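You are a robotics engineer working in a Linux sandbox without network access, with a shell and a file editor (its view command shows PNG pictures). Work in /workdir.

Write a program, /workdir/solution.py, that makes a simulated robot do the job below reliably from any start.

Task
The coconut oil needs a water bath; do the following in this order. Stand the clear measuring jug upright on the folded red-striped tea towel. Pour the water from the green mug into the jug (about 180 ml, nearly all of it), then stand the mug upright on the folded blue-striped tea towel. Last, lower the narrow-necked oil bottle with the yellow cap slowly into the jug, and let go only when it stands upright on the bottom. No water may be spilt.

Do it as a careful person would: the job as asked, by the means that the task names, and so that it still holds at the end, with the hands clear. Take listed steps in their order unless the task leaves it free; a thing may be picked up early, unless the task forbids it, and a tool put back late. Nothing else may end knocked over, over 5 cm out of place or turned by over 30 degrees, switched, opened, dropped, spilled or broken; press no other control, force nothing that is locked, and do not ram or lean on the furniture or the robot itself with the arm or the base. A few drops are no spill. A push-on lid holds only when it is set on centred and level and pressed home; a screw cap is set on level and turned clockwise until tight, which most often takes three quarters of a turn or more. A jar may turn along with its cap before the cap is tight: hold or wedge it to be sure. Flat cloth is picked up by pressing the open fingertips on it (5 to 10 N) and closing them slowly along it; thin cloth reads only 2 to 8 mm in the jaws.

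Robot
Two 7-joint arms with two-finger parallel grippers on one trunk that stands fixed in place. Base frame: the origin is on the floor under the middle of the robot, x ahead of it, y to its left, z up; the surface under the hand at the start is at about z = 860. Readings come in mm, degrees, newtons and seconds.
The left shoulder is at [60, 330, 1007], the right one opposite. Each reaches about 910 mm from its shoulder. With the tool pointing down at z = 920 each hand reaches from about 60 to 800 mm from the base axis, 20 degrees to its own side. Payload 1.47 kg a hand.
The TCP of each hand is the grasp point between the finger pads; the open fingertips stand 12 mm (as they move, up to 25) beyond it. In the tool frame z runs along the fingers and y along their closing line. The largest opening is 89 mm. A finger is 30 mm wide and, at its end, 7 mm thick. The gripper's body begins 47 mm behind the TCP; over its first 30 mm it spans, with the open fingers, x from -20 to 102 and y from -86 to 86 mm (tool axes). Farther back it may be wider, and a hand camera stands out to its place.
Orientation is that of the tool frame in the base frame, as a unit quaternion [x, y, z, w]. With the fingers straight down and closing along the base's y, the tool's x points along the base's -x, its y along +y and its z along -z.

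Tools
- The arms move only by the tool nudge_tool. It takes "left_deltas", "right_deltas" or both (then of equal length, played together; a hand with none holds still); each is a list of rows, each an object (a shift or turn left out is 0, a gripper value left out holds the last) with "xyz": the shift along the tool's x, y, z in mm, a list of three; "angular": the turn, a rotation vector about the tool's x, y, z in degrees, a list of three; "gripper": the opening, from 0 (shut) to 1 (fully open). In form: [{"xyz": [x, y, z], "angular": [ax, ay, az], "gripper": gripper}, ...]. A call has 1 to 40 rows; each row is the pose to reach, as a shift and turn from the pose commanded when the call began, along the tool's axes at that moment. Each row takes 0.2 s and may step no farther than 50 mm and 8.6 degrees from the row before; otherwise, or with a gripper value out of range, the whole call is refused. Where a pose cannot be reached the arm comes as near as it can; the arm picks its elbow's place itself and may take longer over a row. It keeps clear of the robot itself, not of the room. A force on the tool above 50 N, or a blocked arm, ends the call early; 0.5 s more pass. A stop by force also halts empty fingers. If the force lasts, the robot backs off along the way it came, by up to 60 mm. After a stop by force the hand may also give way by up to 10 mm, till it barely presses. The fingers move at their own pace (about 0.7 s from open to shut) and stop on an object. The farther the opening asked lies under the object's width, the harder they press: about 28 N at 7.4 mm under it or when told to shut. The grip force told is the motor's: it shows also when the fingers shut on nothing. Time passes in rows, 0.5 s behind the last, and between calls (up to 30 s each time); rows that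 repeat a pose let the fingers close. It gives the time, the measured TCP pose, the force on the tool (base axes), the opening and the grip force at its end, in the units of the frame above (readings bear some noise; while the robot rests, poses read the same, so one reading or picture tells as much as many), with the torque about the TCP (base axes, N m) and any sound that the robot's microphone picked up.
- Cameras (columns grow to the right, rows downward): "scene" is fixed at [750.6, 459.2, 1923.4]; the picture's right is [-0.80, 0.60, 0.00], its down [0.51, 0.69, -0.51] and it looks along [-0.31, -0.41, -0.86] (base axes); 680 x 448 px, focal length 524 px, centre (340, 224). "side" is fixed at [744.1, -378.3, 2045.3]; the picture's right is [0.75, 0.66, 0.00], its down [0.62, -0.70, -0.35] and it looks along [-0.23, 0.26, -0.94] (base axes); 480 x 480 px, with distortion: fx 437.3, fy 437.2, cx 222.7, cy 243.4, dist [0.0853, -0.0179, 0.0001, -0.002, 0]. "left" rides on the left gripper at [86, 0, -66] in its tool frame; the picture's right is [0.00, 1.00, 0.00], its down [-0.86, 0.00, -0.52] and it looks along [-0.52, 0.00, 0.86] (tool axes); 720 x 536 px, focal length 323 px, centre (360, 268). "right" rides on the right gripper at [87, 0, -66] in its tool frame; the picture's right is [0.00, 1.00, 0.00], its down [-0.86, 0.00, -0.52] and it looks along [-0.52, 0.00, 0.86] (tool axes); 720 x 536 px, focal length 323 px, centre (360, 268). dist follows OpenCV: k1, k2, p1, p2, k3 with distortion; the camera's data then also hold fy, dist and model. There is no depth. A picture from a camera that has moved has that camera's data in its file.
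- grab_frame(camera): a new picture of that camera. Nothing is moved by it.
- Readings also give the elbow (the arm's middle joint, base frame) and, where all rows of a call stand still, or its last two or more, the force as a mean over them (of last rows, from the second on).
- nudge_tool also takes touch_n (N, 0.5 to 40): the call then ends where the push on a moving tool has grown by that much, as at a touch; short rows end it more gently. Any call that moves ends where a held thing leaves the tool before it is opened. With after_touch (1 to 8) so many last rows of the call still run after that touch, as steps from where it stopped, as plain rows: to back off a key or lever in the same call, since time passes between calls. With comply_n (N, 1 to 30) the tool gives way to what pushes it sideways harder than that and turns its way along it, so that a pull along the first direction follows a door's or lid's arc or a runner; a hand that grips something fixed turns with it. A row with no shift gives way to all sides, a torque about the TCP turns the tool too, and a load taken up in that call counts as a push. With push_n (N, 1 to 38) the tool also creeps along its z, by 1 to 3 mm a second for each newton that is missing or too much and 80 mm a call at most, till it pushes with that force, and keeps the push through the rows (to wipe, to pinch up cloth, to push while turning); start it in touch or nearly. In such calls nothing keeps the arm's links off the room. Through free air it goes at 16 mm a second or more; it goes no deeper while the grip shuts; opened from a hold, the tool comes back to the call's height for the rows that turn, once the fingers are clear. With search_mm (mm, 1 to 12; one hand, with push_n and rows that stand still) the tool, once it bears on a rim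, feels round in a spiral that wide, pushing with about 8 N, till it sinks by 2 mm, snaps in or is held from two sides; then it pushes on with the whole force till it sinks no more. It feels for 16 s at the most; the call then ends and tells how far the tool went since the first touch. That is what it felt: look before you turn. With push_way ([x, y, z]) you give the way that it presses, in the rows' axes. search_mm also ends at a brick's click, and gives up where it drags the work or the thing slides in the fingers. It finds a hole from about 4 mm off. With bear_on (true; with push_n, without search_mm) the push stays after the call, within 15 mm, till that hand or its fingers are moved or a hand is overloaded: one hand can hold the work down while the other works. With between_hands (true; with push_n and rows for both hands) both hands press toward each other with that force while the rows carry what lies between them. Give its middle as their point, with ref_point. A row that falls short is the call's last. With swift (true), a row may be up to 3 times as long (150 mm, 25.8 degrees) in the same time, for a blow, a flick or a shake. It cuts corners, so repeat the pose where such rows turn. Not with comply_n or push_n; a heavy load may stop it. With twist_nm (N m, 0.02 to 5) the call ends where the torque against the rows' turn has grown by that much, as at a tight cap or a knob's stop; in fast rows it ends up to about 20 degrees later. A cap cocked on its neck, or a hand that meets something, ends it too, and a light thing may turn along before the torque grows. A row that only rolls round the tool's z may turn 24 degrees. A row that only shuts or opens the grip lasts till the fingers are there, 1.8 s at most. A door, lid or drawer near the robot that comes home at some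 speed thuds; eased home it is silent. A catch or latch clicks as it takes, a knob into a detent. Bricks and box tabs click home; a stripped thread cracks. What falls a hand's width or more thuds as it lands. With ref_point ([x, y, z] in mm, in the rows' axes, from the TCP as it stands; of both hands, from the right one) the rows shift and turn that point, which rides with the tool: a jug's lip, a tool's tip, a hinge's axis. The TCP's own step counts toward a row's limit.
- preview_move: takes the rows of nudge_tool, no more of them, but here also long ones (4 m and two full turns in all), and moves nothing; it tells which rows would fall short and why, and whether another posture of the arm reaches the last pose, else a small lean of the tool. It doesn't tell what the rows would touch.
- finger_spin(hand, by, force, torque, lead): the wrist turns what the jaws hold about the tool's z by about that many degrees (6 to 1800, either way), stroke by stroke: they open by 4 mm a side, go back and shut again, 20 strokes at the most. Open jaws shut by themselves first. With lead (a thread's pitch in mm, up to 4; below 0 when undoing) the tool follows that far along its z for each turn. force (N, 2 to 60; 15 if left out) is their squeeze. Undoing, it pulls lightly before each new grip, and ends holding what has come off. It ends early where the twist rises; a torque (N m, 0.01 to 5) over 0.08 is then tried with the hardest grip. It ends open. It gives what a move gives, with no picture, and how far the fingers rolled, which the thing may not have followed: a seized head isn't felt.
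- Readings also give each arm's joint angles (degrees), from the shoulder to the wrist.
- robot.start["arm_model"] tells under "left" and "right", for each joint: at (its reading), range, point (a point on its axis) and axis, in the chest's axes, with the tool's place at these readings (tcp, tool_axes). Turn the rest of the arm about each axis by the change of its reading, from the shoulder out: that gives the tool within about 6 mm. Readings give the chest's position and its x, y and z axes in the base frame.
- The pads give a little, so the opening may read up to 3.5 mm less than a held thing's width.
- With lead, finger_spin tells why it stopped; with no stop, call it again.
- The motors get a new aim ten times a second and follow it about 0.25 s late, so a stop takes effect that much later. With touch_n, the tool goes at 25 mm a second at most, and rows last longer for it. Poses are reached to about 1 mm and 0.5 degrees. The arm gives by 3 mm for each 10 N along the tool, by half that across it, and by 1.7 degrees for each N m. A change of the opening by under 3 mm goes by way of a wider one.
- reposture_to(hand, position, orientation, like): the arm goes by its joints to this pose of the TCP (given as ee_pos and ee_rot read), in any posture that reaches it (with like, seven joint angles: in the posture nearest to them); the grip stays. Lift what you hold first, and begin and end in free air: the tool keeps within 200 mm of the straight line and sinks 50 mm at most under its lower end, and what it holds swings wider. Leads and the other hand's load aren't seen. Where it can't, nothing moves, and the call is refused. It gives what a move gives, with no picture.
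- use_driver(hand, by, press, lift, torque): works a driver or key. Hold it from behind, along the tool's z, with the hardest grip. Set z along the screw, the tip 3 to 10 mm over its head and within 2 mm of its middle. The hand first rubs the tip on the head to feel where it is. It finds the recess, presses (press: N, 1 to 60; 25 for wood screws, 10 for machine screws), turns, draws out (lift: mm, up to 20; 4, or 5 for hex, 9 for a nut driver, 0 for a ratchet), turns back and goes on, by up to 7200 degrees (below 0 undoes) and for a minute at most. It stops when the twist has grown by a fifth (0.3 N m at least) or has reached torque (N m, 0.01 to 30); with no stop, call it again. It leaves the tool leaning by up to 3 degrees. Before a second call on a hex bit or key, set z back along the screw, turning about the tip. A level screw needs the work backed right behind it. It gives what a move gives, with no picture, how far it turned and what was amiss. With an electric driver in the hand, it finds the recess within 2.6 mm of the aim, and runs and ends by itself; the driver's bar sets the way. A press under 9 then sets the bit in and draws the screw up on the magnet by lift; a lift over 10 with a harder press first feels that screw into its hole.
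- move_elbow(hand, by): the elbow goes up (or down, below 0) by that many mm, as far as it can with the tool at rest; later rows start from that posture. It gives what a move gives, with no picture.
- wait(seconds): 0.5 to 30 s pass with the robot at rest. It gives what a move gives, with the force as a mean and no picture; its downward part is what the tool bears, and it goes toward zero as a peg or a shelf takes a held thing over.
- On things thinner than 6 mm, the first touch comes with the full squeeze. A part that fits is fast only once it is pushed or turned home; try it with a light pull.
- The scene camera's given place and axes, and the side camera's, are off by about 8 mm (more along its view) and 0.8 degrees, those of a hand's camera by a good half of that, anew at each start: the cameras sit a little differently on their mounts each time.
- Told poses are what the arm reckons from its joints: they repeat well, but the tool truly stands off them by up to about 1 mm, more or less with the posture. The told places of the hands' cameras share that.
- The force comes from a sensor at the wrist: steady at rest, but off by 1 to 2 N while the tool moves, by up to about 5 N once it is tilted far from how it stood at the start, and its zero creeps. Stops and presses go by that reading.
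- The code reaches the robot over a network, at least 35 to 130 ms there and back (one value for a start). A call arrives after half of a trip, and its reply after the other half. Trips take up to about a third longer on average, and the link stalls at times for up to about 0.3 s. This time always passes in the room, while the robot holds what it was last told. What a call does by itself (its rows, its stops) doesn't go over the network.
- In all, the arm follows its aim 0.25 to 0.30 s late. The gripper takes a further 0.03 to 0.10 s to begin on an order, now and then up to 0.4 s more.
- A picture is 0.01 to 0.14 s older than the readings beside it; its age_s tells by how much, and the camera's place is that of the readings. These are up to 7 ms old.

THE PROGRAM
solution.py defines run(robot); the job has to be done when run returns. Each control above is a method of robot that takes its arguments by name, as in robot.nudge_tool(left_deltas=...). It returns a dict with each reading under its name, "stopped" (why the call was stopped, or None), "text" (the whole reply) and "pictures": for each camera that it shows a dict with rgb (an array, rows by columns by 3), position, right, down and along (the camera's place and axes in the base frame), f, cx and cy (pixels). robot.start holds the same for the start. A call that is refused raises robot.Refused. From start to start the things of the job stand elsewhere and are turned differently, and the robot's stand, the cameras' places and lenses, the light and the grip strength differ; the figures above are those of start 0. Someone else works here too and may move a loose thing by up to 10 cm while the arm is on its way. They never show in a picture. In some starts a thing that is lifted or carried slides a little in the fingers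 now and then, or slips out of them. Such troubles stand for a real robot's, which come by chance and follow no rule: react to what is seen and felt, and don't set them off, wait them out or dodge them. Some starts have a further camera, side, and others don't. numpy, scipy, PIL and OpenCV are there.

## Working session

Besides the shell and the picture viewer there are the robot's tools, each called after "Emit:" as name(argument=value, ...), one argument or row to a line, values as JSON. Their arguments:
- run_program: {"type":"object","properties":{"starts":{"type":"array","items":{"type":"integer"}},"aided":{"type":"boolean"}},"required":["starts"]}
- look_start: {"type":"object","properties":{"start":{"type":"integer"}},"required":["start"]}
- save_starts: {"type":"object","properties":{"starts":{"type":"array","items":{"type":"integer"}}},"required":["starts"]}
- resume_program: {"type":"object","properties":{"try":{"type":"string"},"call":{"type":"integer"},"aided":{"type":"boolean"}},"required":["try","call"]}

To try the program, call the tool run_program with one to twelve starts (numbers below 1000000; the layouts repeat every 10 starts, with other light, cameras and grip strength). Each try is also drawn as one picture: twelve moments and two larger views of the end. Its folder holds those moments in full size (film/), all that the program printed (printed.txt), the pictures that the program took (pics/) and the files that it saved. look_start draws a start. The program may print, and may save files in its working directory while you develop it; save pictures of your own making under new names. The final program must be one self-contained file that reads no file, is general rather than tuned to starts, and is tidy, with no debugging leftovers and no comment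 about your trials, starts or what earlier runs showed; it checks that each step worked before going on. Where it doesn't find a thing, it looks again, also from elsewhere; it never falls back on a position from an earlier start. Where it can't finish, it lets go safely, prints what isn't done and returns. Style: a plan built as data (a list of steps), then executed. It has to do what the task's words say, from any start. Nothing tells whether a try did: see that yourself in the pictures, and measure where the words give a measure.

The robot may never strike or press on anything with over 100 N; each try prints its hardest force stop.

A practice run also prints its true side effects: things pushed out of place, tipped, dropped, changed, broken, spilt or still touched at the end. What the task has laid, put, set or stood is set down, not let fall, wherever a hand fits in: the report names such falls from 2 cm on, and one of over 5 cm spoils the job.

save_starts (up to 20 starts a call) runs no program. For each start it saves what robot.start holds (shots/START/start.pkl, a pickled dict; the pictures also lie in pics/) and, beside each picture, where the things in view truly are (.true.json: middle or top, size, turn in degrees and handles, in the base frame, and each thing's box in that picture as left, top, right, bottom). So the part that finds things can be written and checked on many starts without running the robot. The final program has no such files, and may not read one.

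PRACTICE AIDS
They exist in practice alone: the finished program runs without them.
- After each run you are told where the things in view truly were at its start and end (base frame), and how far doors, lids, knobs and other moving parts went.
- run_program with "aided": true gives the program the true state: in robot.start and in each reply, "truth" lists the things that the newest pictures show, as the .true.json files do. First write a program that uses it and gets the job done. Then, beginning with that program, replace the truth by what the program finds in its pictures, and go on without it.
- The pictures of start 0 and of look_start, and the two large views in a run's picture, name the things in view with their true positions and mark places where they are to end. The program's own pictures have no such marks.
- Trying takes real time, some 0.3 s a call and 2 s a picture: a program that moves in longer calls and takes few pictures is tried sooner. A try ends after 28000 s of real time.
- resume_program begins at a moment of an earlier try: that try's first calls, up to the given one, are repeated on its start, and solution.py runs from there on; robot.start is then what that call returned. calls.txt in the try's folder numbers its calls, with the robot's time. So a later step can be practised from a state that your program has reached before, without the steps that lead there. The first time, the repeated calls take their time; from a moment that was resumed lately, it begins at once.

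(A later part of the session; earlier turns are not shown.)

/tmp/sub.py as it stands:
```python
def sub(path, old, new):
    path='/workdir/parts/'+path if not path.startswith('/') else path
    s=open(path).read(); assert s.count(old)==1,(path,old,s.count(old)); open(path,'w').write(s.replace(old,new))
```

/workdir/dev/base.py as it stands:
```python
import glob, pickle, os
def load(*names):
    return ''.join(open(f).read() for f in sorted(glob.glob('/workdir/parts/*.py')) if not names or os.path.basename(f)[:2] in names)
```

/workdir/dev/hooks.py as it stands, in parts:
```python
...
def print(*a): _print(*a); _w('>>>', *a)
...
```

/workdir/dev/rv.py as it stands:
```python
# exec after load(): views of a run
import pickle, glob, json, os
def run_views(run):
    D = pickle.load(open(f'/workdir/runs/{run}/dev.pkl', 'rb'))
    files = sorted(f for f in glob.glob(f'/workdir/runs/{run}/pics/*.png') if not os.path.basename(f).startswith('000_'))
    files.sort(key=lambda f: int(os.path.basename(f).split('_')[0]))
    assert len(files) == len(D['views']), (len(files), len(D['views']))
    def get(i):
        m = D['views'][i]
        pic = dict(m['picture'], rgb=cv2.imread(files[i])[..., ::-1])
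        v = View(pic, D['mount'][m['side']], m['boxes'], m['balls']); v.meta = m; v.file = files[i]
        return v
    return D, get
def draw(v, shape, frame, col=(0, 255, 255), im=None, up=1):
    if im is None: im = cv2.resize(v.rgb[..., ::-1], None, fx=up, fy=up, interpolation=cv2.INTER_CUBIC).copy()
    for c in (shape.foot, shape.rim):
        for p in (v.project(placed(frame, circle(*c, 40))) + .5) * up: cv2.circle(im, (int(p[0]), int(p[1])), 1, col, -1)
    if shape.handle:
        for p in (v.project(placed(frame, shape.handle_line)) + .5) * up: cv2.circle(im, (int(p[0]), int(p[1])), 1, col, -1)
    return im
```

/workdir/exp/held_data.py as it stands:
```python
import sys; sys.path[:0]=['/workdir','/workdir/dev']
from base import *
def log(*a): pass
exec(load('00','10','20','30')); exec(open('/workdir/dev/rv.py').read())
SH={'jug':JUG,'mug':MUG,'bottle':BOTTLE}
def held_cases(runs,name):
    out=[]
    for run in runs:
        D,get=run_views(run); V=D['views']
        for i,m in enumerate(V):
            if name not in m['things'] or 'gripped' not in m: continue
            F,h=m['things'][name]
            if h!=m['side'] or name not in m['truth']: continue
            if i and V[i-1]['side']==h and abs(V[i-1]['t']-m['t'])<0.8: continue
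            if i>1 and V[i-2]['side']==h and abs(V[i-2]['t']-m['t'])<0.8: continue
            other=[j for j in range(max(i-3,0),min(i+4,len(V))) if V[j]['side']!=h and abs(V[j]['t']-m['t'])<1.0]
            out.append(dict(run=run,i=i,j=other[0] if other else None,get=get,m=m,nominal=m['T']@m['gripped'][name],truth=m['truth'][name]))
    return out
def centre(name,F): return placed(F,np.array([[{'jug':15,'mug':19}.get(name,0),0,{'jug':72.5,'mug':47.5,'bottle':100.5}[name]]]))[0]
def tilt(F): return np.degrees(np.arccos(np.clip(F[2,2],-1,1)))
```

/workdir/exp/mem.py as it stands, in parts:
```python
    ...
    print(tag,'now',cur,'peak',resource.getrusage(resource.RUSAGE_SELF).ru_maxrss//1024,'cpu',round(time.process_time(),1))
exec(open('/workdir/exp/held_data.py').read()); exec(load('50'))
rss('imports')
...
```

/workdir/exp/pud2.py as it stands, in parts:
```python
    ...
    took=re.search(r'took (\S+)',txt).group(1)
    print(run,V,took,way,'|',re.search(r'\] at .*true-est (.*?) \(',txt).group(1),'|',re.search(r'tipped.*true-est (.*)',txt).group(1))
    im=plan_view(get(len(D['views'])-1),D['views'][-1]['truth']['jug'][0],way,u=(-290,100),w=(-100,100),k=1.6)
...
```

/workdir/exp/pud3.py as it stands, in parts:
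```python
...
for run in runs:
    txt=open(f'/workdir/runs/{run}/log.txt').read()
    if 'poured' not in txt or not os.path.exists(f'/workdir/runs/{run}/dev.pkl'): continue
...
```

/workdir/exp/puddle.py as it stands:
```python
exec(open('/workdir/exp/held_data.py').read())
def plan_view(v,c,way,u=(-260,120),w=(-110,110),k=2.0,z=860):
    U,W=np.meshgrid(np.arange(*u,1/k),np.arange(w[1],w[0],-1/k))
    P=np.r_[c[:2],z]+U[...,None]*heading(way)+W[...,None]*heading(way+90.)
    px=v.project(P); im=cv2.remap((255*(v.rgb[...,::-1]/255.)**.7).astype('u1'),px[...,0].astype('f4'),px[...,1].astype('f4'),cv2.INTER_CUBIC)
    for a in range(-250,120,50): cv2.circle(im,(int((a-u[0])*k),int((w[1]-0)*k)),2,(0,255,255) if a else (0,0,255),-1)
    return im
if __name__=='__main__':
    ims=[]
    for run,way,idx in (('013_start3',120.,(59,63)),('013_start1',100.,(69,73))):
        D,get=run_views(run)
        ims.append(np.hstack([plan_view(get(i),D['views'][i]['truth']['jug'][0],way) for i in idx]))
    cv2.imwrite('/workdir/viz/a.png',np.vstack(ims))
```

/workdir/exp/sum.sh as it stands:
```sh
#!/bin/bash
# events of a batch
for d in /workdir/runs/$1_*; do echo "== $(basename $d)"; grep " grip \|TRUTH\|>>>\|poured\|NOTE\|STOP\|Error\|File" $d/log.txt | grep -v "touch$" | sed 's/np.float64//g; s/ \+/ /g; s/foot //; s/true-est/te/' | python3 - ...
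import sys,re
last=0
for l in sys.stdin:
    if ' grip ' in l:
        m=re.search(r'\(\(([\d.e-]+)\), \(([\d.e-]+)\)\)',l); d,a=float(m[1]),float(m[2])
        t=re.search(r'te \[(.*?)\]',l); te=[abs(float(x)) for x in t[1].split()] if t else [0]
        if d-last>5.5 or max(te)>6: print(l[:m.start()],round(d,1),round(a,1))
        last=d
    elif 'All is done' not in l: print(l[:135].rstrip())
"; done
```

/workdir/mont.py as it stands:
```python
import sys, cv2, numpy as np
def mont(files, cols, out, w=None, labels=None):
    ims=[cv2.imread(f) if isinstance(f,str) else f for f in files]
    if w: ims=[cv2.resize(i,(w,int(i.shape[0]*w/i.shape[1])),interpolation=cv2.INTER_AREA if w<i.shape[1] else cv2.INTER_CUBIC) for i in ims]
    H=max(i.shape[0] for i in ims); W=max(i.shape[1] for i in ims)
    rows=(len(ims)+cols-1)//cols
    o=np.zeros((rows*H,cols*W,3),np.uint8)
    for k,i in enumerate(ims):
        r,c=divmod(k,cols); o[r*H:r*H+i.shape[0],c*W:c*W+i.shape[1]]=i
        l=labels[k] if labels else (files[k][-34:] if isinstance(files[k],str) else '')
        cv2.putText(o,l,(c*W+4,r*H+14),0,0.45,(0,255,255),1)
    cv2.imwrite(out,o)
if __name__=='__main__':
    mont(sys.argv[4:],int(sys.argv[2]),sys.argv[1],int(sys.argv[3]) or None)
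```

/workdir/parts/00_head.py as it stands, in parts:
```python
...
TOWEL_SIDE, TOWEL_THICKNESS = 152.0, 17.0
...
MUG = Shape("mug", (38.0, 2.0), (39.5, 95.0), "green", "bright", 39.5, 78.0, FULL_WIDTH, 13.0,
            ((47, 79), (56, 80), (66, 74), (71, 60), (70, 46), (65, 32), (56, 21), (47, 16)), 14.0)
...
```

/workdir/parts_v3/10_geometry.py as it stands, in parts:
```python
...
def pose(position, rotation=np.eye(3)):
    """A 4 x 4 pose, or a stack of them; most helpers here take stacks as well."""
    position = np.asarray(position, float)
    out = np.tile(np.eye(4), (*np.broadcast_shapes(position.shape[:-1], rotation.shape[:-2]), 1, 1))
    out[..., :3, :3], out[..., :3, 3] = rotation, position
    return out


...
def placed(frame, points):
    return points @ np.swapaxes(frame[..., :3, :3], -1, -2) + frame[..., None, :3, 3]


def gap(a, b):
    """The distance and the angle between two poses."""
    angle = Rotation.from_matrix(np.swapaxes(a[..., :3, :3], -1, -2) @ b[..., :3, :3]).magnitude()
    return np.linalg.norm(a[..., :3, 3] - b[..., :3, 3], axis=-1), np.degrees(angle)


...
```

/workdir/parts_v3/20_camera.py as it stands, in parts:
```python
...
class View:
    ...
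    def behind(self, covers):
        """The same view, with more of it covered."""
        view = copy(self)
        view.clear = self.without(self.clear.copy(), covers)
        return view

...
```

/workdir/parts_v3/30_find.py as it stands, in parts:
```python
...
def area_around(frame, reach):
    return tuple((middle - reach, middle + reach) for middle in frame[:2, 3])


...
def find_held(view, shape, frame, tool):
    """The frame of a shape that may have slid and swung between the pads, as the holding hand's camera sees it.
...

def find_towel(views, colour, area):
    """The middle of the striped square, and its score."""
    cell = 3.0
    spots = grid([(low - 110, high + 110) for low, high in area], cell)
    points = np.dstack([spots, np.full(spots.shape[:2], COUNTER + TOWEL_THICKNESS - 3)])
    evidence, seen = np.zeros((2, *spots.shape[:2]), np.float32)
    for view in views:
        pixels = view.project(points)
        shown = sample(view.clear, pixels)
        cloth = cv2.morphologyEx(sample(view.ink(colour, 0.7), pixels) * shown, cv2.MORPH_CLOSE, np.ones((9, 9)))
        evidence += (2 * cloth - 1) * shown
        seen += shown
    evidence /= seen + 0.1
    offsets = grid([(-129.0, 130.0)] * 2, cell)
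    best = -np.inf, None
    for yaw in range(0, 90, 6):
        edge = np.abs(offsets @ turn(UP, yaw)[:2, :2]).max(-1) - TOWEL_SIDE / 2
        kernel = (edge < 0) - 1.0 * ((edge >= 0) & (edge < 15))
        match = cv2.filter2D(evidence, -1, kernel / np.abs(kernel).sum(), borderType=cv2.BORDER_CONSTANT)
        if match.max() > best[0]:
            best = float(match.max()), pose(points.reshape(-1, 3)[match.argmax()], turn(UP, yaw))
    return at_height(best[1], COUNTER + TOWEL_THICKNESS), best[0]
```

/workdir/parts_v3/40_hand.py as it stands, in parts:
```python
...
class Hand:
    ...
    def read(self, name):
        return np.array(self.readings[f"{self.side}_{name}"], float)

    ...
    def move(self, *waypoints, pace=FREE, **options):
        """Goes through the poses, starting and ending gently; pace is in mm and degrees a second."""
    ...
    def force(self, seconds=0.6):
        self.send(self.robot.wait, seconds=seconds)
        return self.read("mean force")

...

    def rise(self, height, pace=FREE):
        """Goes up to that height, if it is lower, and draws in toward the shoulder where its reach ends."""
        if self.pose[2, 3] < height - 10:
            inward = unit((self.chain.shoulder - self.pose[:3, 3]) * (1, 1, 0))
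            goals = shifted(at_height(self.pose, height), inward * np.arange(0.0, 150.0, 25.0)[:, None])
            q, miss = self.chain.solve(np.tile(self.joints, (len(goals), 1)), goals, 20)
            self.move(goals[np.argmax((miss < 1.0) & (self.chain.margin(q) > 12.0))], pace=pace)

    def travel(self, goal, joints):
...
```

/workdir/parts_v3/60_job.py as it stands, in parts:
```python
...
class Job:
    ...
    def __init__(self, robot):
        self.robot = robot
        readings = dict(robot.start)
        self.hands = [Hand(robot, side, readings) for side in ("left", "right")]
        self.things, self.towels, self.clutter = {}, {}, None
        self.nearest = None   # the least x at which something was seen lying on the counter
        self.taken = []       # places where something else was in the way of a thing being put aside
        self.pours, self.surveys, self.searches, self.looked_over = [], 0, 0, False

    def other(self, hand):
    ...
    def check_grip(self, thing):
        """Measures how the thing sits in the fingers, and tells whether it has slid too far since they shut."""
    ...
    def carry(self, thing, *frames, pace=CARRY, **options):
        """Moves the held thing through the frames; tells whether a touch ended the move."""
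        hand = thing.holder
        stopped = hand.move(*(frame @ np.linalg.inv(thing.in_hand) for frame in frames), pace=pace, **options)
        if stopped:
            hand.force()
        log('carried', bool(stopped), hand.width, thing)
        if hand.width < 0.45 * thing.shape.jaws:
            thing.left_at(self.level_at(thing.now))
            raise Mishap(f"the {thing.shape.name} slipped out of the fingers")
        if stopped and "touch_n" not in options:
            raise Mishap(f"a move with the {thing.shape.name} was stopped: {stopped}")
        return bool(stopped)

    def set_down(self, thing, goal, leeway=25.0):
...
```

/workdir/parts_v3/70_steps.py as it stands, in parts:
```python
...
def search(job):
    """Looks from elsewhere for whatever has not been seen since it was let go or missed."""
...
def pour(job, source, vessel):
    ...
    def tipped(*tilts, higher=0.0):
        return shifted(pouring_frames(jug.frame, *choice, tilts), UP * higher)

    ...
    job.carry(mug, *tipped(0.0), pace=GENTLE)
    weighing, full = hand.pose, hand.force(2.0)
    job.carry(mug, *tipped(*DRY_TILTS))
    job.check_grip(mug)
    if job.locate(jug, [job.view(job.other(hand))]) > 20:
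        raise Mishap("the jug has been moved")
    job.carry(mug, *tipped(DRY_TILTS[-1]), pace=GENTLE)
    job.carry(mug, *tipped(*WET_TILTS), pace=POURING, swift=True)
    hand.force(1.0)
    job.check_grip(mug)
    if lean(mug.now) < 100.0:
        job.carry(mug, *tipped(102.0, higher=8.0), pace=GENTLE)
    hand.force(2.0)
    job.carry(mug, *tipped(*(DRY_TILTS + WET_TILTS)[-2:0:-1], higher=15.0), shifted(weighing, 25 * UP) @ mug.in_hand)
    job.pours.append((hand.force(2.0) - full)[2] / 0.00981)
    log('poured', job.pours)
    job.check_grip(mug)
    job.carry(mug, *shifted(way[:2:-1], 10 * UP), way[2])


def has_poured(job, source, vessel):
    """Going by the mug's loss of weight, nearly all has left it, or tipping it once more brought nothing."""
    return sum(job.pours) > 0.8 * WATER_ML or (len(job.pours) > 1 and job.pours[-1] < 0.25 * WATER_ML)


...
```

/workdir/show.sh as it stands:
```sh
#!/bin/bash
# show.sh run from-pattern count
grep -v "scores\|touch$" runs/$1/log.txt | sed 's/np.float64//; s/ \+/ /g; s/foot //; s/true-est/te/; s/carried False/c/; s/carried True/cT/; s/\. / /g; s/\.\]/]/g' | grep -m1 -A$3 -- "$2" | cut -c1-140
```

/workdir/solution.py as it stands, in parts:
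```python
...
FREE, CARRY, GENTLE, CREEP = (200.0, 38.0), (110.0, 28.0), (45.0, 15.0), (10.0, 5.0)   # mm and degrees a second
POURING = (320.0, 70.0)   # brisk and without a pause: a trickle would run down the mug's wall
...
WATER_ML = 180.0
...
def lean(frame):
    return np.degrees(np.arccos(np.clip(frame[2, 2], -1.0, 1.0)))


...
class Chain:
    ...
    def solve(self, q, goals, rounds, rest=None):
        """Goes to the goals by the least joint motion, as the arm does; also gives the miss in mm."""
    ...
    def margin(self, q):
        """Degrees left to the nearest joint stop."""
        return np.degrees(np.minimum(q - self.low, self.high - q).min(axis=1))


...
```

```bash
cd /workdir && cp -r parts parts_v3 && exp/sum.sh 018 && python3 exp/pud3.py 018; grep -h "towel blue" runs/018_start25/log.txt runs/018_start26/log.txt | cut -c1-120
```

```text
== 018_start10
[194s #116 v43] poured [(207.95107033639147)]
>>> real 1529 cpu 31 MB 392
== 018_start12
[209s #123 v43] poured [(211.0091743119266)]
 TRUTH #178 mug [502.4 423.2 874. ] -> [499.4 425.2 877. ] yaw -40.0 -> -40.0 tilt 0
>>> real 1588 cpu 29 MB 390
== 018_start13
[202s #122 v43] poured [(211.0091743119266)]
>>> real 1604 cpu 30 MB 386
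== 018_start14
[196s #116 v43] poured [(221.20285423037723)]
>>> real 1611 cpu 30 MB 380
== 018_start21
[203s #119 v43] poured [(197.75739041794088)]
>>> real 1545 cpu 32 MB 386
== 018_start25
[186s #116 v43] grip mug [ 509. -202. 1102.] tilt 90 | te [-0.1 0.1 -1.9] tilt 88 0.91  7.8 17.4
[199s #120 v43] poured [(161.06014271151886)]
>>> real 1709 cpu 31 MB 387
== 018_start26
[168s #98 v34] grip mug [ 374. -496. 879.] tilt 0 | te [-1.2 -0.2 -1.5] tilt 0 0.94  27.9 0.4
>>> pour the mug's water into the jug: the mug slid in the fingers
[264s #158 v53] poured [(187.56371049949036)]
>>> real 1708 cpu 35 MB 393
== 018_start27
[204s #118 v43] poured [(190.6218144750255)]
>>> real 1610 cpu 28 MB 390
== 018_start28
[194s #117 v43] grip mug [ 468. -161. 1070.] tilt 81 | te [-1.5 0.8 -2.5] tilt 76 0.89  11.6 26.7
[208s #121 v43] poured [(177.3700305810398)]
[208s #122 v44] grip mug [ 380. -128. 1081.] tilt 25 | te [ 4.2 -1.4 2.5] tilt 31 0.85  18.1 26.3
 TRUTH #137 mug [513.1 1.5 855. ] -> [508.1 3.5 860. ] yaw -20.0 -> -20.0 tilt 0
[329s #195 v65] grip bottle [727. -97. 901.] tilt 0 | te [ 3.7 -1.3 5.4] tilt 0 0.88  7.0 0.0
>>> real 1722 cpu 30 MB 385
== 018_start29
[212s #121 v43] poured [(181.44750254841998)]
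>>> real 1536 cpu 30 MB 386
[60s #40 v16] towel blue [439. 420. 877.] yaw 6 0.78 ERR [ 0. -1. 18.]
[85s #48 v18] towel blue [434. 421. 877.] yaw 6 0.69 ERR [-5.  0. 18.]
[106s #62 v23] towel blue [437. 409. 877.] yaw 6 0.64 ERR [ -2. -12.  18.]
[142s #87 v31] towel blue [455. 328. 877.] yaw 24 0.08 ERR [ 16. -93.  18.]
[164s #101 v36] towel blue [455. 328. 877.] yaw 24 0.08 ERR [ 16. -93.  18.]
[249s #146 v49] towel blue [437. 400. 877.] yaw 6 0.65 ERR [ -2. -21.  18.]
[271s #160 v54] towel blue [435. 401. 877.] yaw 6 0.22 ERR [ -4. -20.  18.]
[276s #164 v57] towel blue [438. 419. 877.] yaw 6 0.51 ERR [-1. -2. 18.]
[283s #170 v60] towel blue [439. 399. 877.] yaw 6 0.62 ERR [  0. -22.  18.]
[321s #193 v65] towel blue [443. 400. 877.] yaw 0 0.25 ERR [  4. -21.  18.]
[340s #207 v70] towel blue [431. 418. 877.] yaw 6 0.14 ERR [-8. -3. 18.]
[58s #38 v16] towel blue [499. 366. 877.] yaw 0 0.81 ERR [ 0.  0. 18.]
[80s #46 v18] towel blue [494. 358. 877.] yaw 84 0.61 ERR [-5. -8. 18.]
[99s #59 v23] towel blue [491. 361. 877.] yaw 0 0.18 ERR [-8. -5. 18.]
[141s #85 v31] towel blue [485. 334. 877.] yaw 24 0.10 ERR [-14. -32.  18.]
[205s #125 v41] towel blue [482. 334. 877.] yaw 24 0.10 ERR [-17. -32.  18.]
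[230s #140 v46] towel blue [482. 334. 877.] yaw 24 0.09 ERR [-17. -32.  18.]
[312s #184 v59] towel blue [494. 346. 877.] yaw 0 0.72 ERR [ -5. -20.  18.]
[335s #199 v64] towel blue [498. 350. 877.] yaw 84 0.30 ERR [ -1. -16.  18.]
[340s #203 v67] towel blue [495. 362. 877.] yaw 0 0.53 ERR [-4. -4. 18.]
[348s #209 v70] towel blue [496. 348. 877.] yaw 0 0.64 ERR [ -3. -18.  18.]
[385s #232 v75] towel blue [494. 349. 877.] yaw 0 0.40 ERR [ -5. -17.  18.]
[404s #246 v80] towel blue [491. 367. 877.] yaw 0 0.23 ERR [-8.  1. 18.]
```

View /workdir/viz/a.png

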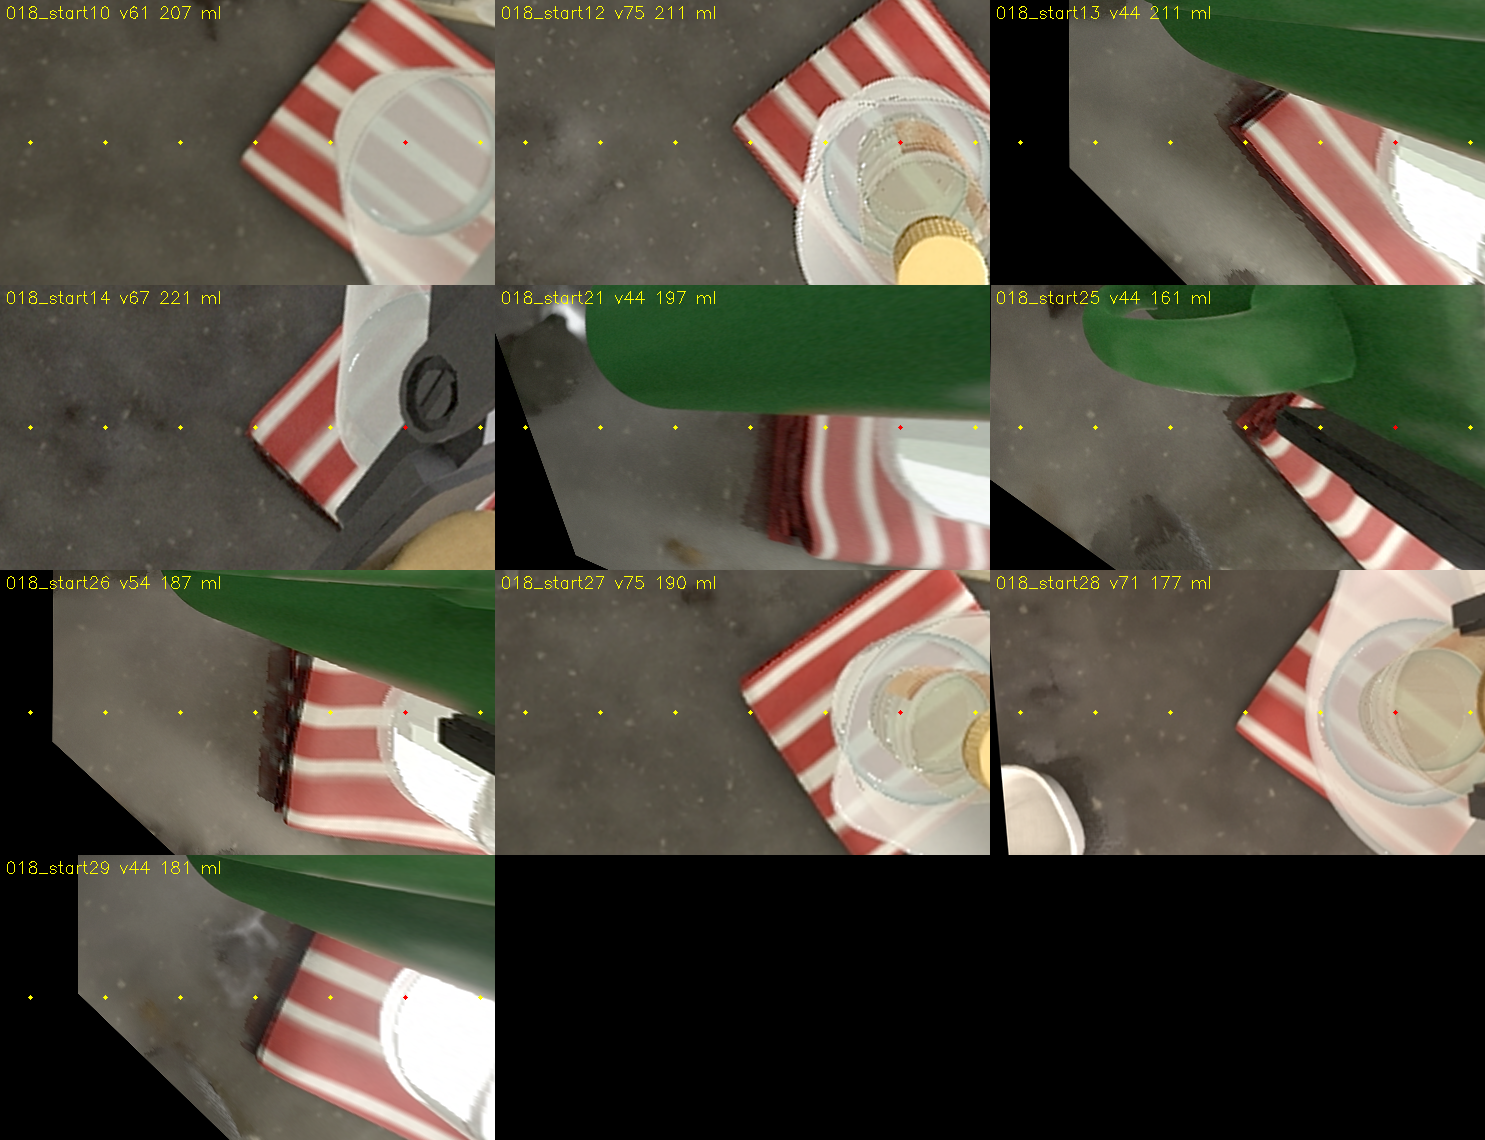

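```bash
cd /workdir && cat > exp/tw.py <<'E'
exec(open('/workdir/exp/held_data.py').read())
import glob,os,re,inspect
src=load('30'); a=src.index('def find_towel'); fsrc=src[a:]
F={}
for z in (874,868,863,858):
    g=dict(globals()); exec(fsrc.replace('COUNTER + TOWEL_THICKNESS - 3',str(float(z))),g); F[z]=g['find_towel']
res={z:[] for z in F}
for run in sorted(os.path.basename(p) for p in glob.glob('/workdir/runs/018_*')):
    D,get=run_views(run); V=D['views']; txt=open(f'/workdir/runs/{run}/log.txt').read()
    cases=[(int(n),c) for n,c,s in re.findall(r'v(\d+)\] towel (\w+) .*? yaw \S+ (\S+) ERR',txt) if float(s)>0.35 or -1>0]
    for n,c in cases:
        if n==16: views=[get(i) for i in (0,1,4,5,8,9,12,13)]
        else:
            hulls=[placed(Fr,SH[k].hull) for k,(Fr,h) in V[n-1]['things'].items()]
            views=[get(i).behind(hulls) for i in (n-2,n-1)]
        t=V[n-1]['truth'].get(c)
        if t is None: continue
        for z,f in F.items():
            fr,s=f(views,c,area_around(pose(t[0]),100)); res[z].append((n==16,c=='blue',*(fr[:2,3]-t[0][:2]),s))
for z,r in res.items():
    r=np.array(r)
    for name,m in (('survey',r[:,0]==1),('red',(r[:,0]==0)&(r[:,1]==0)),('blue',(r[:,0]==0)&(r[:,1]==1))):
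        e=np.hypot(*r[m,2:4].T); print(z,name,m.sum(),'mean',r[m,2:4].mean(0).round(1),'rms',np.sqrt((e**2).mean()).round(1),'max',e.max().round(),'score',r[m,4].mean().round(2))
E
python3 exp/tw.py
```

```text
874 survey 20 mean [-0.3  1.2] rms 2.7 max 4.0 score 0.81
874 red 31 mean [-1.5 -3.4] rms 6.0 max 12.0 score 0.63
874 blue 57 mean [ -1.9 -10.3] rms 12.9 max 24.0 score 0.58
868 survey 20 mean [-0.3  1.2] rms 2.7 max 6.0 score 0.79
868 red 31 mean [-0.3 -1.7] rms 4.6 max 9.0 score 0.63
868 blue 57 mean [-1.6 -6. ] rms 7.8 max 15.0 score 0.6
863 survey 20 mean [-0.4  2. ] rms 3.7 max 9.0 score 0.77
863 red 31 mean [ 0.  -1.1] rms 4.1 max 9.0 score 0.63
863 blue 57 mean [-1.1 -2.4] rms 5.3 max 9.0 score 0.6
858 survey 20 mean [0.2 2.7] rms 4.9 max 12.0 score 0.74
858 red 31 mean [0.3 0.2] rms 4.6 max 9.0 score 0.62
858 blue 57 mean [-0.4  1.8] rms 7.0 max 18.0 score 0.59
```

```bash
cd /workdir && ./show.sh 018_start28 "grasp right mug" 46 | grep -v "handle\|towel \|spot jug\|spot bottle"; echo; grep -h "closed 77" runs/018_*/log.txt | cut -c1-70 | awk 'NR%2==1'; for d in runs/018_* runs/015_start1[015-9]; do echo -n "$(basename $d) "; grep "grasp right mug" $d/log.txt | head -1 | sed 's/np.float64//' | cut -d']' -f3 | tr '\n' ' '; grep -E "grip mug.*\] tilt ([789][0-9]|1[01][0-9]) " $d/log.txt | head -1 | sed 's/.*true-est//; s/np.float64//g' | cut -c1-60; done
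```

```text
[147s #88 v31] grasp right mug 16 6.95 [ 373.7 -492.2 932.6] az 36 pitch 55 ((180.0), 160, 26.0) 
[159s #93 v32] spot mug [ 374 -492.4 860 ] yaw 0 0.75 ERR [-2.4 -0.6 0 ]
[161s #95 v33] spot mug [ 376.3 -491.1 860 ] yaw 0 0.71 ERR [-0.1 0.7 0 ]
[168s #98 v33] closed 77.10 23.2 [-0.4 -1.8 -0.6] [ 0.2 -0.1 0.1] 
[170s #99 v33] c 77.10 mug [ 376 -491 907] tilt 0 | te [-0.7 -0.8 -0.2] tilt 0 
[170s #100 v34] grip mug [ 375 -492 907] tilt 1 | te [0.8 0.4 0.1] tilt 0 0.94 ((2.3095813492287576), np.float64(0.8384407327684377)) 
[170s #102 v36] carry 6.74 ((180.0), 160, 26.0) 907.00 
[178s #103 v36] c 77.10 mug [ 403 -306 1054] tilt 0 | te [-0.4 0.7 0.3] tilt 1 
[178s #104 v37] grip mug [ 400 -305 1054] tilt 1 | te [ 2 -0.1 0.5] tilt 1 0.93 ((0.07629904170644641), np.float64(1.4849859378253707)) 
[182s #105 v37] c 77.10 mug [ 425 -146 1053] tilt 1 | te [ 1.6 -0.3 0.2] tilt 1 
[182s #108 v40] grip mug [ 426 -146 1053] tilt 1 | te [ 1.5 -0.2 -0.1] tilt 1 0.93 ((0.23107995150458144), np.float64(0.6053379661382933)) 
[184s #109 v40] c 77.10 mug [ 426 -145 1049] tilt 0 | te [ 1.5 -0.5 0.3] tilt 1 
[188s #111 v40] c 77.10 mug [ 465 -159 1062] tilt 30 | te [1.7 0.3 0.2] tilt 30 
[188s #112 v41] grip mug [ 467 -159 1063] tilt 30 | te [ 0.5 -0.3 -0.7] tilt 30 0.96 ((1.084335599849645), np.float64(0.22792807000174192)) 
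[190s #114 v42] c 77.10 mug [ 465 -160 1063] tilt 30 | te [ 0.1 0.2 -0.7] tilt 30 
[193s #115 v42] c 77.10 mug [ 462 -159 1115] tilt 108 | te [ 11.1 -3.8 -25.3] tilt 76 
[194s #117 v43] grip mug [ 468 -161 1070] tilt 81 | te [-1.5 0.8 -2.5] tilt 76 0.89 ((11.580709911995562), np.float64(26.6807557583627)) 
[197s #118 v43] c 77.10 mug [ 467 -161 1114] tilt 102 | te [-1 0.7 -3.2] tilt 96 
[205s #120 v43] c 77.10 mug [ 386 -130 1081] tilt 26 | te [-1.8 0.9 2.4] tilt 31 
[208s #121 v43] poured [(177.3700305810398)] 
[208s #122 v44] grip mug [ 380 -128 1081] tilt 25 | te [ 4.2 -1.4 2.5] tilt 31 0.85 ((18.124945743061673), np.float64(26.323894007273772)) 
[213s #123 v44] c 77.10 mug [ 401 -305 908] tilt 0 | te [ 2.5 -0.5 4.1] tilt 6 
[213s #124 v45] grip mug [ 405 -306 909] tilt 1 | te [-1.1 0.8 2.3] tilt 6 0.89 ((13.648121092462302), np.float64(26.73598088271523)) 
[213s #124 v45] carry 6.01 (7, 0) 1047.00 
[219s #125 v45] c 77.10 mug [ 513 -1 1046] tilt 0 | te [-1.3 1 2.4] tilt 5 
[219s #126 v46] grip mug [ 513 -1 1046] tilt 1 | te [-0.8 0.8 2.5] tilt 5 0.88 ((14.571625787514712), np.float64(26.09790929956811)) 
[221s #127 v46] c 77.10 mug [ 513 0 1047] tilt 0 | te [0.1 0.3 2.8] tilt 6 
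[230s #129 v46] c 77.10 mug [513 1 869] tilt 0 | te [-0.8 0.6 2.1] tilt 6 
[235s #132 v46] cT 77.10 mug [513 0 859] tilt 0 | te [-0.8 1 2.7] tilt 6 
[237s #134 v46] c 77.10 mug [513 1 859] tilt 0 | te [0.1 0.7 2.7] tilt 6 
[239s #136 v47] grip mug [514 0 859] tilt 0 | te [-1.1 1.3 2.2] tilt 6 0.91 ((12.962400368412967), np.float64(26.629940230677004)) 
[239s #136 v47] down -0.58 True 
 TRUTH #137 mug [513.1 1.5 855 ] -> [508.1 3.5 860 ] yaw -20.0 -> -20.0 tilt 0
[252s #143 v49] spot mug [508.7 2.7 860 ] yaw 0 0.78 ERR [ 0.5 -0.8 0 ]

[160s #94 v33] closed 77.10 28.1 [ 0.   0.7 -0.2] [-0. -0. -0.] 
[278s #159 v51] closed 77.30 28.1 [0.3 0.1 0.3] [-0.   0.1 -0. ] 
[160s #94 v33] closed 77.20 28.1 [ 2.7 -0.2  1.4] [-0.1  0.  -0. ] 
[271s #154 v51] closed 77.10 28.2 [ 0.3 -0.7  0.3] [ 0.   0.1 -0. ] 
[228s #136 v43] closed 77.20 28.1 [ 2.5 -0.7 -1. ] [ 0.   0.1 -0.1] 
[168s #98 v33] closed 77.10 23.2 [-0.4 -1.8 -0.6] [ 0.2 -0.1  0.1] 
[177s #99 v33] closed 77.20 28.1 [-0.3  0.6 -0.3] [-0.1 -0.   0. ] 
018_start10  az 106 pitch 55 ((180.0), 80, 26.0)   [-0.2 -0.7 -0.3] tilt 108 0.95 ((2.256981021443316), (6.123
018_start12  az -71 pitch 55 ((180.0), 140, 26.0)   [-0.  -0.2  0.1] tilt 104 0.95 ((0.21327423018718772), (3.5
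018_start13  az 64 pitch 55 ((180.0), 120, 26.0)   [ 0.5 -0.1 -0.1] tilt 104 0.95 ((0.5780913093228107), (1.90
018_start14  az 48 pitch 55 ((180.0), 120, 26.0)   [0.5 0.5 0.1] tilt 104 0.95 ((2.434121413730187), (4.229358
018_start21  az 96 pitch 55 ((-65.0), 100, 26.0)   [ 0.6 -1.1  0.1] tilt 103 0.97 ((1.622378433021202), (6.133
018_start25  az 119 pitch 65 ((165.00000000000003), 140, 40.0)   [-0.1  0.1 -1.9] tilt 88 0.91 ((7.808761986555167), (17.432
018_start26  az -125 pitch 55 ((180.0), 120, 26.0)   [-0.3 -0.1 -0.5] tilt 107 0.96 ((0.8747666663890294), (2.64
018_start27  az 46 pitch 55 ((149.99999999999997), 100, 26.0)   [-1.1  1.   1.1] tilt 104 0.88 ((3.416781670915444), (3.133
018_start28  az 36 pitch 55 ((180.0), 160, 26.0)   [-1.5  0.8 -2.5] tilt 76 0.89 ((11.580709911995562), (26.68
018_start29  az 158 pitch 55 ((180.0), 140, 26.0)   [ 0.2  0.7 -0.6] tilt 101 0.95 ((0.8261648295709121), (6.89
015_start10  az 106 pitch 55 ((180.0), 80, 26.0)   [ 0.7  0.1 -0.4] tilt 108 0.96 ((1.330881184380637), (2.032
015_start11  az 96 pitch 55 ((-65.0), 100, 26.0)   [0.6 0.2 0.3] tilt 102 0.97 ((1.791016533844758), (9.408152
015_start15  az 119 pitch 65 ((165.00000000000003), 140, 40.0)   [-0.4 -0.5 -1.9] tilt 97 0.91 ((8.39742520857023), (18.9598
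015_start16  az -125 pitch 55 ((180.0), 120, 26.0)   [ 0.1 -1.  -0.7] tilt 108 0.96 ((2.402171611401648), (5.539
015_start17  az 46 pitch 55 ((149.99999999999997), 100, 26.0)   [-0.4 -0.5  0.4] tilt 107 0.90 ((0.5289740722472117), (4.36
015_start18  az 35 pitch 55 ((180.0), 160, 26.0)   [ 1.8  0.8 -0.7] tilt 107 0.94 ((0.2949055187207493), (2.05
015_start19  az 159 pitch 55 ((180.0), 140, 26.0)   [ 0.3 -0.4 -0.4] tilt 105 0.94 ((0.06907964760916199), (0.1
```

```bash
cd /workdir && sed -i 's/np.full(spots.shape\[:2\], COUNTER + TOWEL_THICKNESS - 3)\])/np.full(spots.shape[:2], COUNTER + 5.0)])   # its side and its reflection show too/' parts/30_find.py && cat > exp/h12.py <<'E'
exec(open('/workdir/exp/held_data.py').read())
C=[c for c in held_cases(['018_start28','018_start25','015_start15'],'mug')]
ims=[]
for c in C:
    v=c['get'](c['i']); F,s=find_held(v,MUG,c['nominal'],c['m']['T'])
    sw=gap(F,c['nominal'])[1]
    if sw>8:
        print(c['run'],c['i'],round(sw),round(s,2),(c['truth'][3]-centre('mug',F)).round(1),round(tilt(F)),c['truth'][2])
        im=draw(v,MUG,F); im=draw(v,MUG,c['nominal'],(0,0,255),im); ims.append(im)
from mont import mont
mont(ims[:6],3,'/workdir/viz/a.png',480)
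E
python3 exp/h12.py
```

```text
018_start28 42 27 0.89 [-1.5  0.8 -2.5] 81 76
018_start28 43 26 0.85 [ 4.2 -1.4  2.5] 25 31
018_start28 44 27 0.89 [-1.1  0.8  2.3] 1 6
018_start28 45 26 0.88 [-0.8  0.8  2.5] 1 5
018_start28 46 27 0.91 [-1.1  1.3  2.2] 0 6
018_start25 42 17 0.91 [-0.1  0.1 -1.9] 90 88
018_start25 43 17 0.9 [-1.1  0.5  0.8] 17 20
018_start25 44 17 0.91 [-1.2  1.1  0.2] 0 3
018_start25 45 17 0.91 [-1.7  1.1  0.2] 0 3
018_start25 46 17 0.9 [-2.   1.7 -0. ] 0 3
015_start15 40 10 0.94 [-1.5 -0.1 -0.4] 21 21
015_start15 42 19 0.91 [-0.4 -0.5 -1.9] 99 97
015_start15 43 20 0.9 [-1.3  0.5  0.6] 19 20
015_start15 44 19 0.92 [-2.1  1.6 -0.2] 1 2
015_start15 45 21 0.87 [-2.3  3.  -1.5] 2 3
015_start15 46 21 0.85 [-2.6  3.7 -1.7] 0 1
```

View /workdir/viz/a.png

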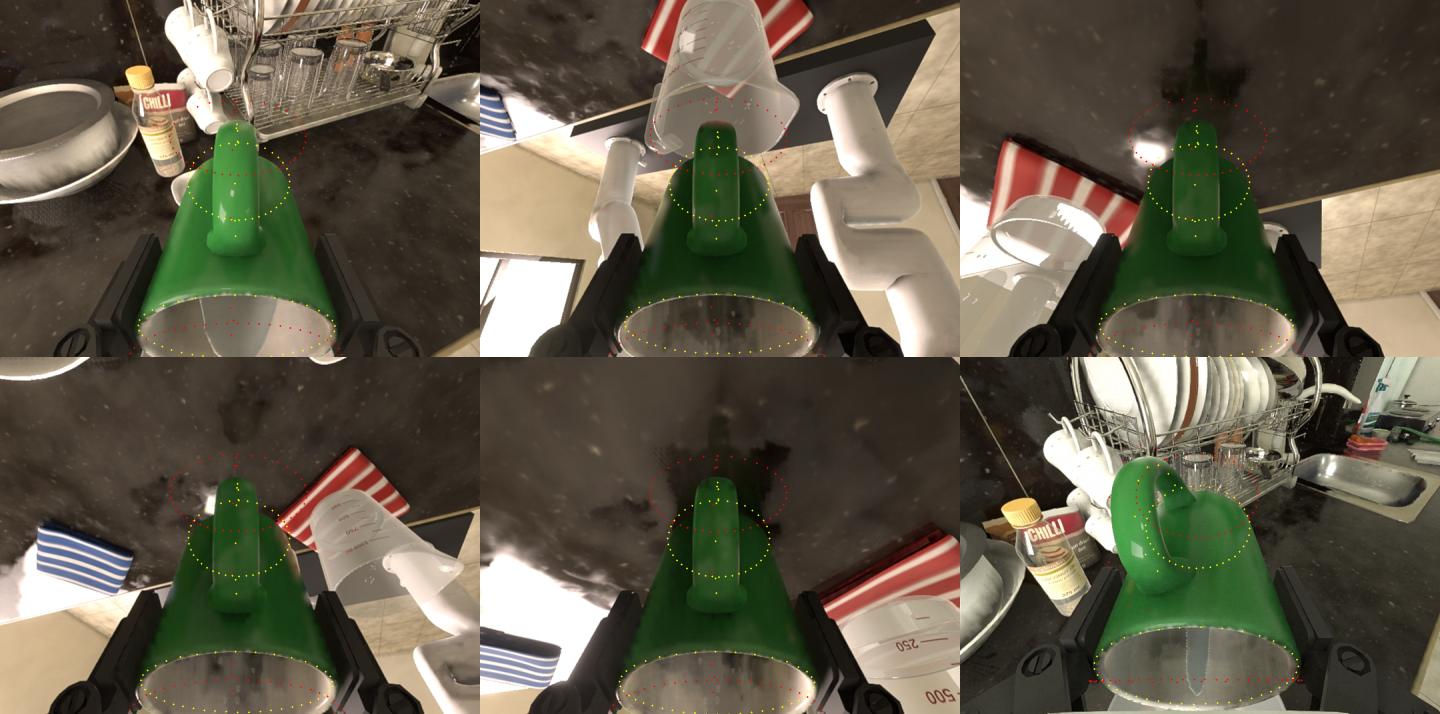

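```bash
cd /workdir && for d in runs/018_* runs/015_start1[15-9]; do echo -n "$(basename $d) $(grep 'grasp .* bottle' $d/log.txt | head -1 | sed 's/.*\] az/az/; s/(.*//')"; grep "grip bottle" $d/log.txt | sed 's/np.float64//g' | python3 -c "
import sys,re
for l in sys.stdin:
    m=re.search(r'(\S+) \(\(([\d.e-]+)\)',l); te=re.search(r'true-est \[(.*?)\]',l)[1].split()
    print(f' | {float(m[2]):.0f} s{m[1]} z{float(te[2]):.0f}',end='')
print()"; done; for d in runs/018_* ; do grep "grip jug" $d/log.txt | sed 's/np.float64//g' | python3 -c "
import sys,re
for l in sys.stdin:
    m=re.search(r'(\S+) \(\(([\d.e-]+)\)',l); te=re.search(r'true-est \[(.*?)\]',l)[1].split()
    print(f' | {float(m[2]):.0f} s{m[1]} z{float(te[2]):.0f}',end='')
print()"; done; grep -h " down " runs/018_*/log.txt | awk '{printf "%s ", $5}'
```

```text
018_start10 az 165 pitch 65  | 2 s0.81 z2 | 2 s0.89 z2 | 2 s0.91 z2 | 2 s0.88 z1
018_start12 az 135 pitch 35  | 3 s0.81 z3 | 3 s0.84 z3 | 2 s0.88 z2 | 2 s0.90 z2
018_start13 az 150 pitch 35  | 2 s0.77 z2 | 1 s0.87 z0 | 1 s0.87 z2 | 1 s0.87 z-0
018_start14 az -15 pitch 90  | 4 s0.87 z3 | 3 s0.87 z3 | 2 s0.89 z2 | 2 s0.89 z2
018_start21 az -150 pitch 65  | 2 s0.74 z1 | 2 s0.89 z2 | 1 s0.90 z2 | 3 s0.91 z2
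018_start25 az 150 pitch 35  | 1 s0.77 z1 | 1 s0.80 z2 | 2 s0.88 z1 | 0 s0.86 z0
018_start26 az 150 pitch 35  | 1 s0.77 z2 | 0 s0.83 z0 | 1 s0.86 z1 | 1 s0.89 z0
018_start27 az 135 pitch 50  | 1 s0.87 z0 | 1 s0.84 z0 | 1 s0.85 z1 | 2 s0.89 z1
018_start28 az 165 pitch 65  | 7 s0.88 z5 | 2 s0.89 z1 | 2 s0.90 z2 | 4 s0.90 z2
018_start29 az -150 pitch 65  | 2 s0.82 z2 | 4 s0.90 z3 | 2 s0.92 z2 | 3 s0.89 z2
015_start11 az -150 pitch 65  | 2 s0.69 z1 | 3 s0.89 z2 | 2 s0.89 z2 | 3 s0.89 z2
015_start15 az 135 pitch 35  | 1 s0.80 z0 | 2 s0.80 z1 | 2 s0.86 z1 | 0 s0.87 z-1
015_start16 az 135 pitch 35  | 2 s0.77 z2 | 3 s0.82 z2 | 4 s0.90 z3 | 2 s0.88 z0
015_start17 az 150 pitch 50  | 3 s0.89 z3 | 4 s0.87 z4 | 3 s0.87 z2 | 4 s0.91 z4
015_start18 az 165 pitch 65  | 2 s0.86 z2 | 0 s0.89 z0 | 2 s0.90 z2 | 1 s0.90 z0
015_start19 az 135 pitch 65  | 5 s0.89 z4 | 3 s0.82 z3 | 5 s0.86 z5 | 5 s0.87 z4
 | 1 s0.62 z-2 | 2 s0.59 z-2 | 1 s0.56 z-4
 | 2 s0.70 z-1 | 1 s0.68 z-1 | 2 s0.71 z-2
 | 2 s0.71 z-2 | 2 s0.56 z-3 | 2 s0.55 z-3
 | 0 s0.56 z-0 | 1 s0.53 z-1 | 2 s0.52 z-2
 | 0 s0.64 z-1 | 0 s0.59 z-1 | 1 s0.53 z-0
 | 1 s0.69 z1 | 1 s0.64 z-1 | 1 s0.59 z-1
 | 0 s0.60 z0 | 1 s0.51 z0 | 2 s0.48 z2
 | 1 s0.58 z0 | 1 s0.55 z-1 | 0 s0.63 z-0
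 | 0 s0.55 z0 | 0 s0.51 z-1 | 1 s0.54 z-1
 | 2 s0.68 z2 | 3 s0.58 z3 | 3 s0.59 z3
3.03 0.50 1.23 -1.82 1.18 0.52 1.48 -2.03 2.15 0.24 0.16 -0.34 1.96 -0.61 -0.17 -2.71 -0.39 0.14 -0.00 -2.79 0.49 0.43 0.33 -0.54 -2.11 1.89 3.75 1.48 -0.98 0.07 0.32 1.27 -1.81 0.76 -0.58 1.73 -2.95 -3.05 -0.37 0.47 -2.49 
```

```bash
cd /workdir && f=$(ls -d runs/014_* | head -1); grep -A10 "def _ticket" $f/solution.py | head -12; python3 - <<'E'
exec(open('/tmp/sub.py').read())
sub('70_steps.py','''    hand.force(1.0)
    job.check_grip(mug)
    if lean(mug.now) < 100.0:
        job.carry(mug, *tipped(102.0, higher=8.0), pace=GENTLE)
    hand.force(2.0)
''','''    hand.force()
    job.check_grip(mug)
    for further in tipped(106.0, 103.0, 100.0, higher=8.0):   # its weight may have swung it back between the pads
        if lean(mug.now) < 99.0 and hand.reaches((further @ np.linalg.inv(mug.in_hand))[None], 2.0)[0]:
            job.carry(mug, further, pace=POURING, swift=True)
            job.check_grip(mug)
    hand.force(2.0)
    job.steepest = max(job.steepest, lean(mug.now))
''')
sub('70_steps.py','''    """Going by the mug's loss of weight, nearly all has left it, or tipping it once more brought nothing."""
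    return sum(job.pours) > 0.8 * WATER_ML or (len(job.pours) > 1 and job.pours[-1] < 0.25 * WATER_ML)
''','''    """The mug was seen tipped well past level; it lost the water's weight, or was tipped a second time."""
    return job.steepest > 96.0 and (sum(job.pours) > 0.7 * WATER_ML or len(job.pours) > 1)
''')
sub('70_steps.py',"log('poured', job.pours)","log('poured', job.pours, job.steepest)")
sub('60_job.py','''        self.pours, self.surveys, self.searches, self.looked_over = [], 0, 0, False
''','''        self.pours = []       # the mug's loss of weight at each pour, in ml
        self.steepest = 0.0   # the mug's greatest tilt over the jug
        self.surveys, self.searches, self.looked_over = 0, 0, False
''')
sub('40_hand.py','''            q, miss = self.chain.solve(np.tile(self.joints, (len(goals), 1)), goals, 20)
            self.move(goals[np.argmax((miss < 1.0) & (self.chain.margin(q) > 12.0))], pace=pace)
''','''            self.move(goals[self.reaches(goals, 12.0).argmax()], pace=pace)
''')
sub('40_hand.py','''    def rise(self, height''','''    def reaches(self, goals, margin):
        """Which of the poses near by the arm can take, with so many degrees left to its joints' stops."""
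        q, miss = self.chain.solve(np.tile(self.joints, (len(goals), 1)), goals, 20)
        return (miss < 1.0) & (self.chain.margin(q) > margin)

    def rise(self, height''')
E
./build.sh
```

```text
def _ticket():
    for n in range(1000):
        try: _os.mkdir(f'/workdir/exp/tickets/{n}'); return n
        except FileExistsError: pass
VARIANTS = eval(open('/workdir/exp/variants.txt').read())
def _exp(robot):
    global POUR_INSIDE
    V = VARIANTS[_ticket() % len(VARIANTS)]; print('VARIANT', V)
    POUR_INSIDE = V['inside']
    D = _pk.load(open('/workdir/runs/013_start3/dev.pkl', 'rb')); m = D['views'][16]
    job = Job(robot)
1527 solution.py
```

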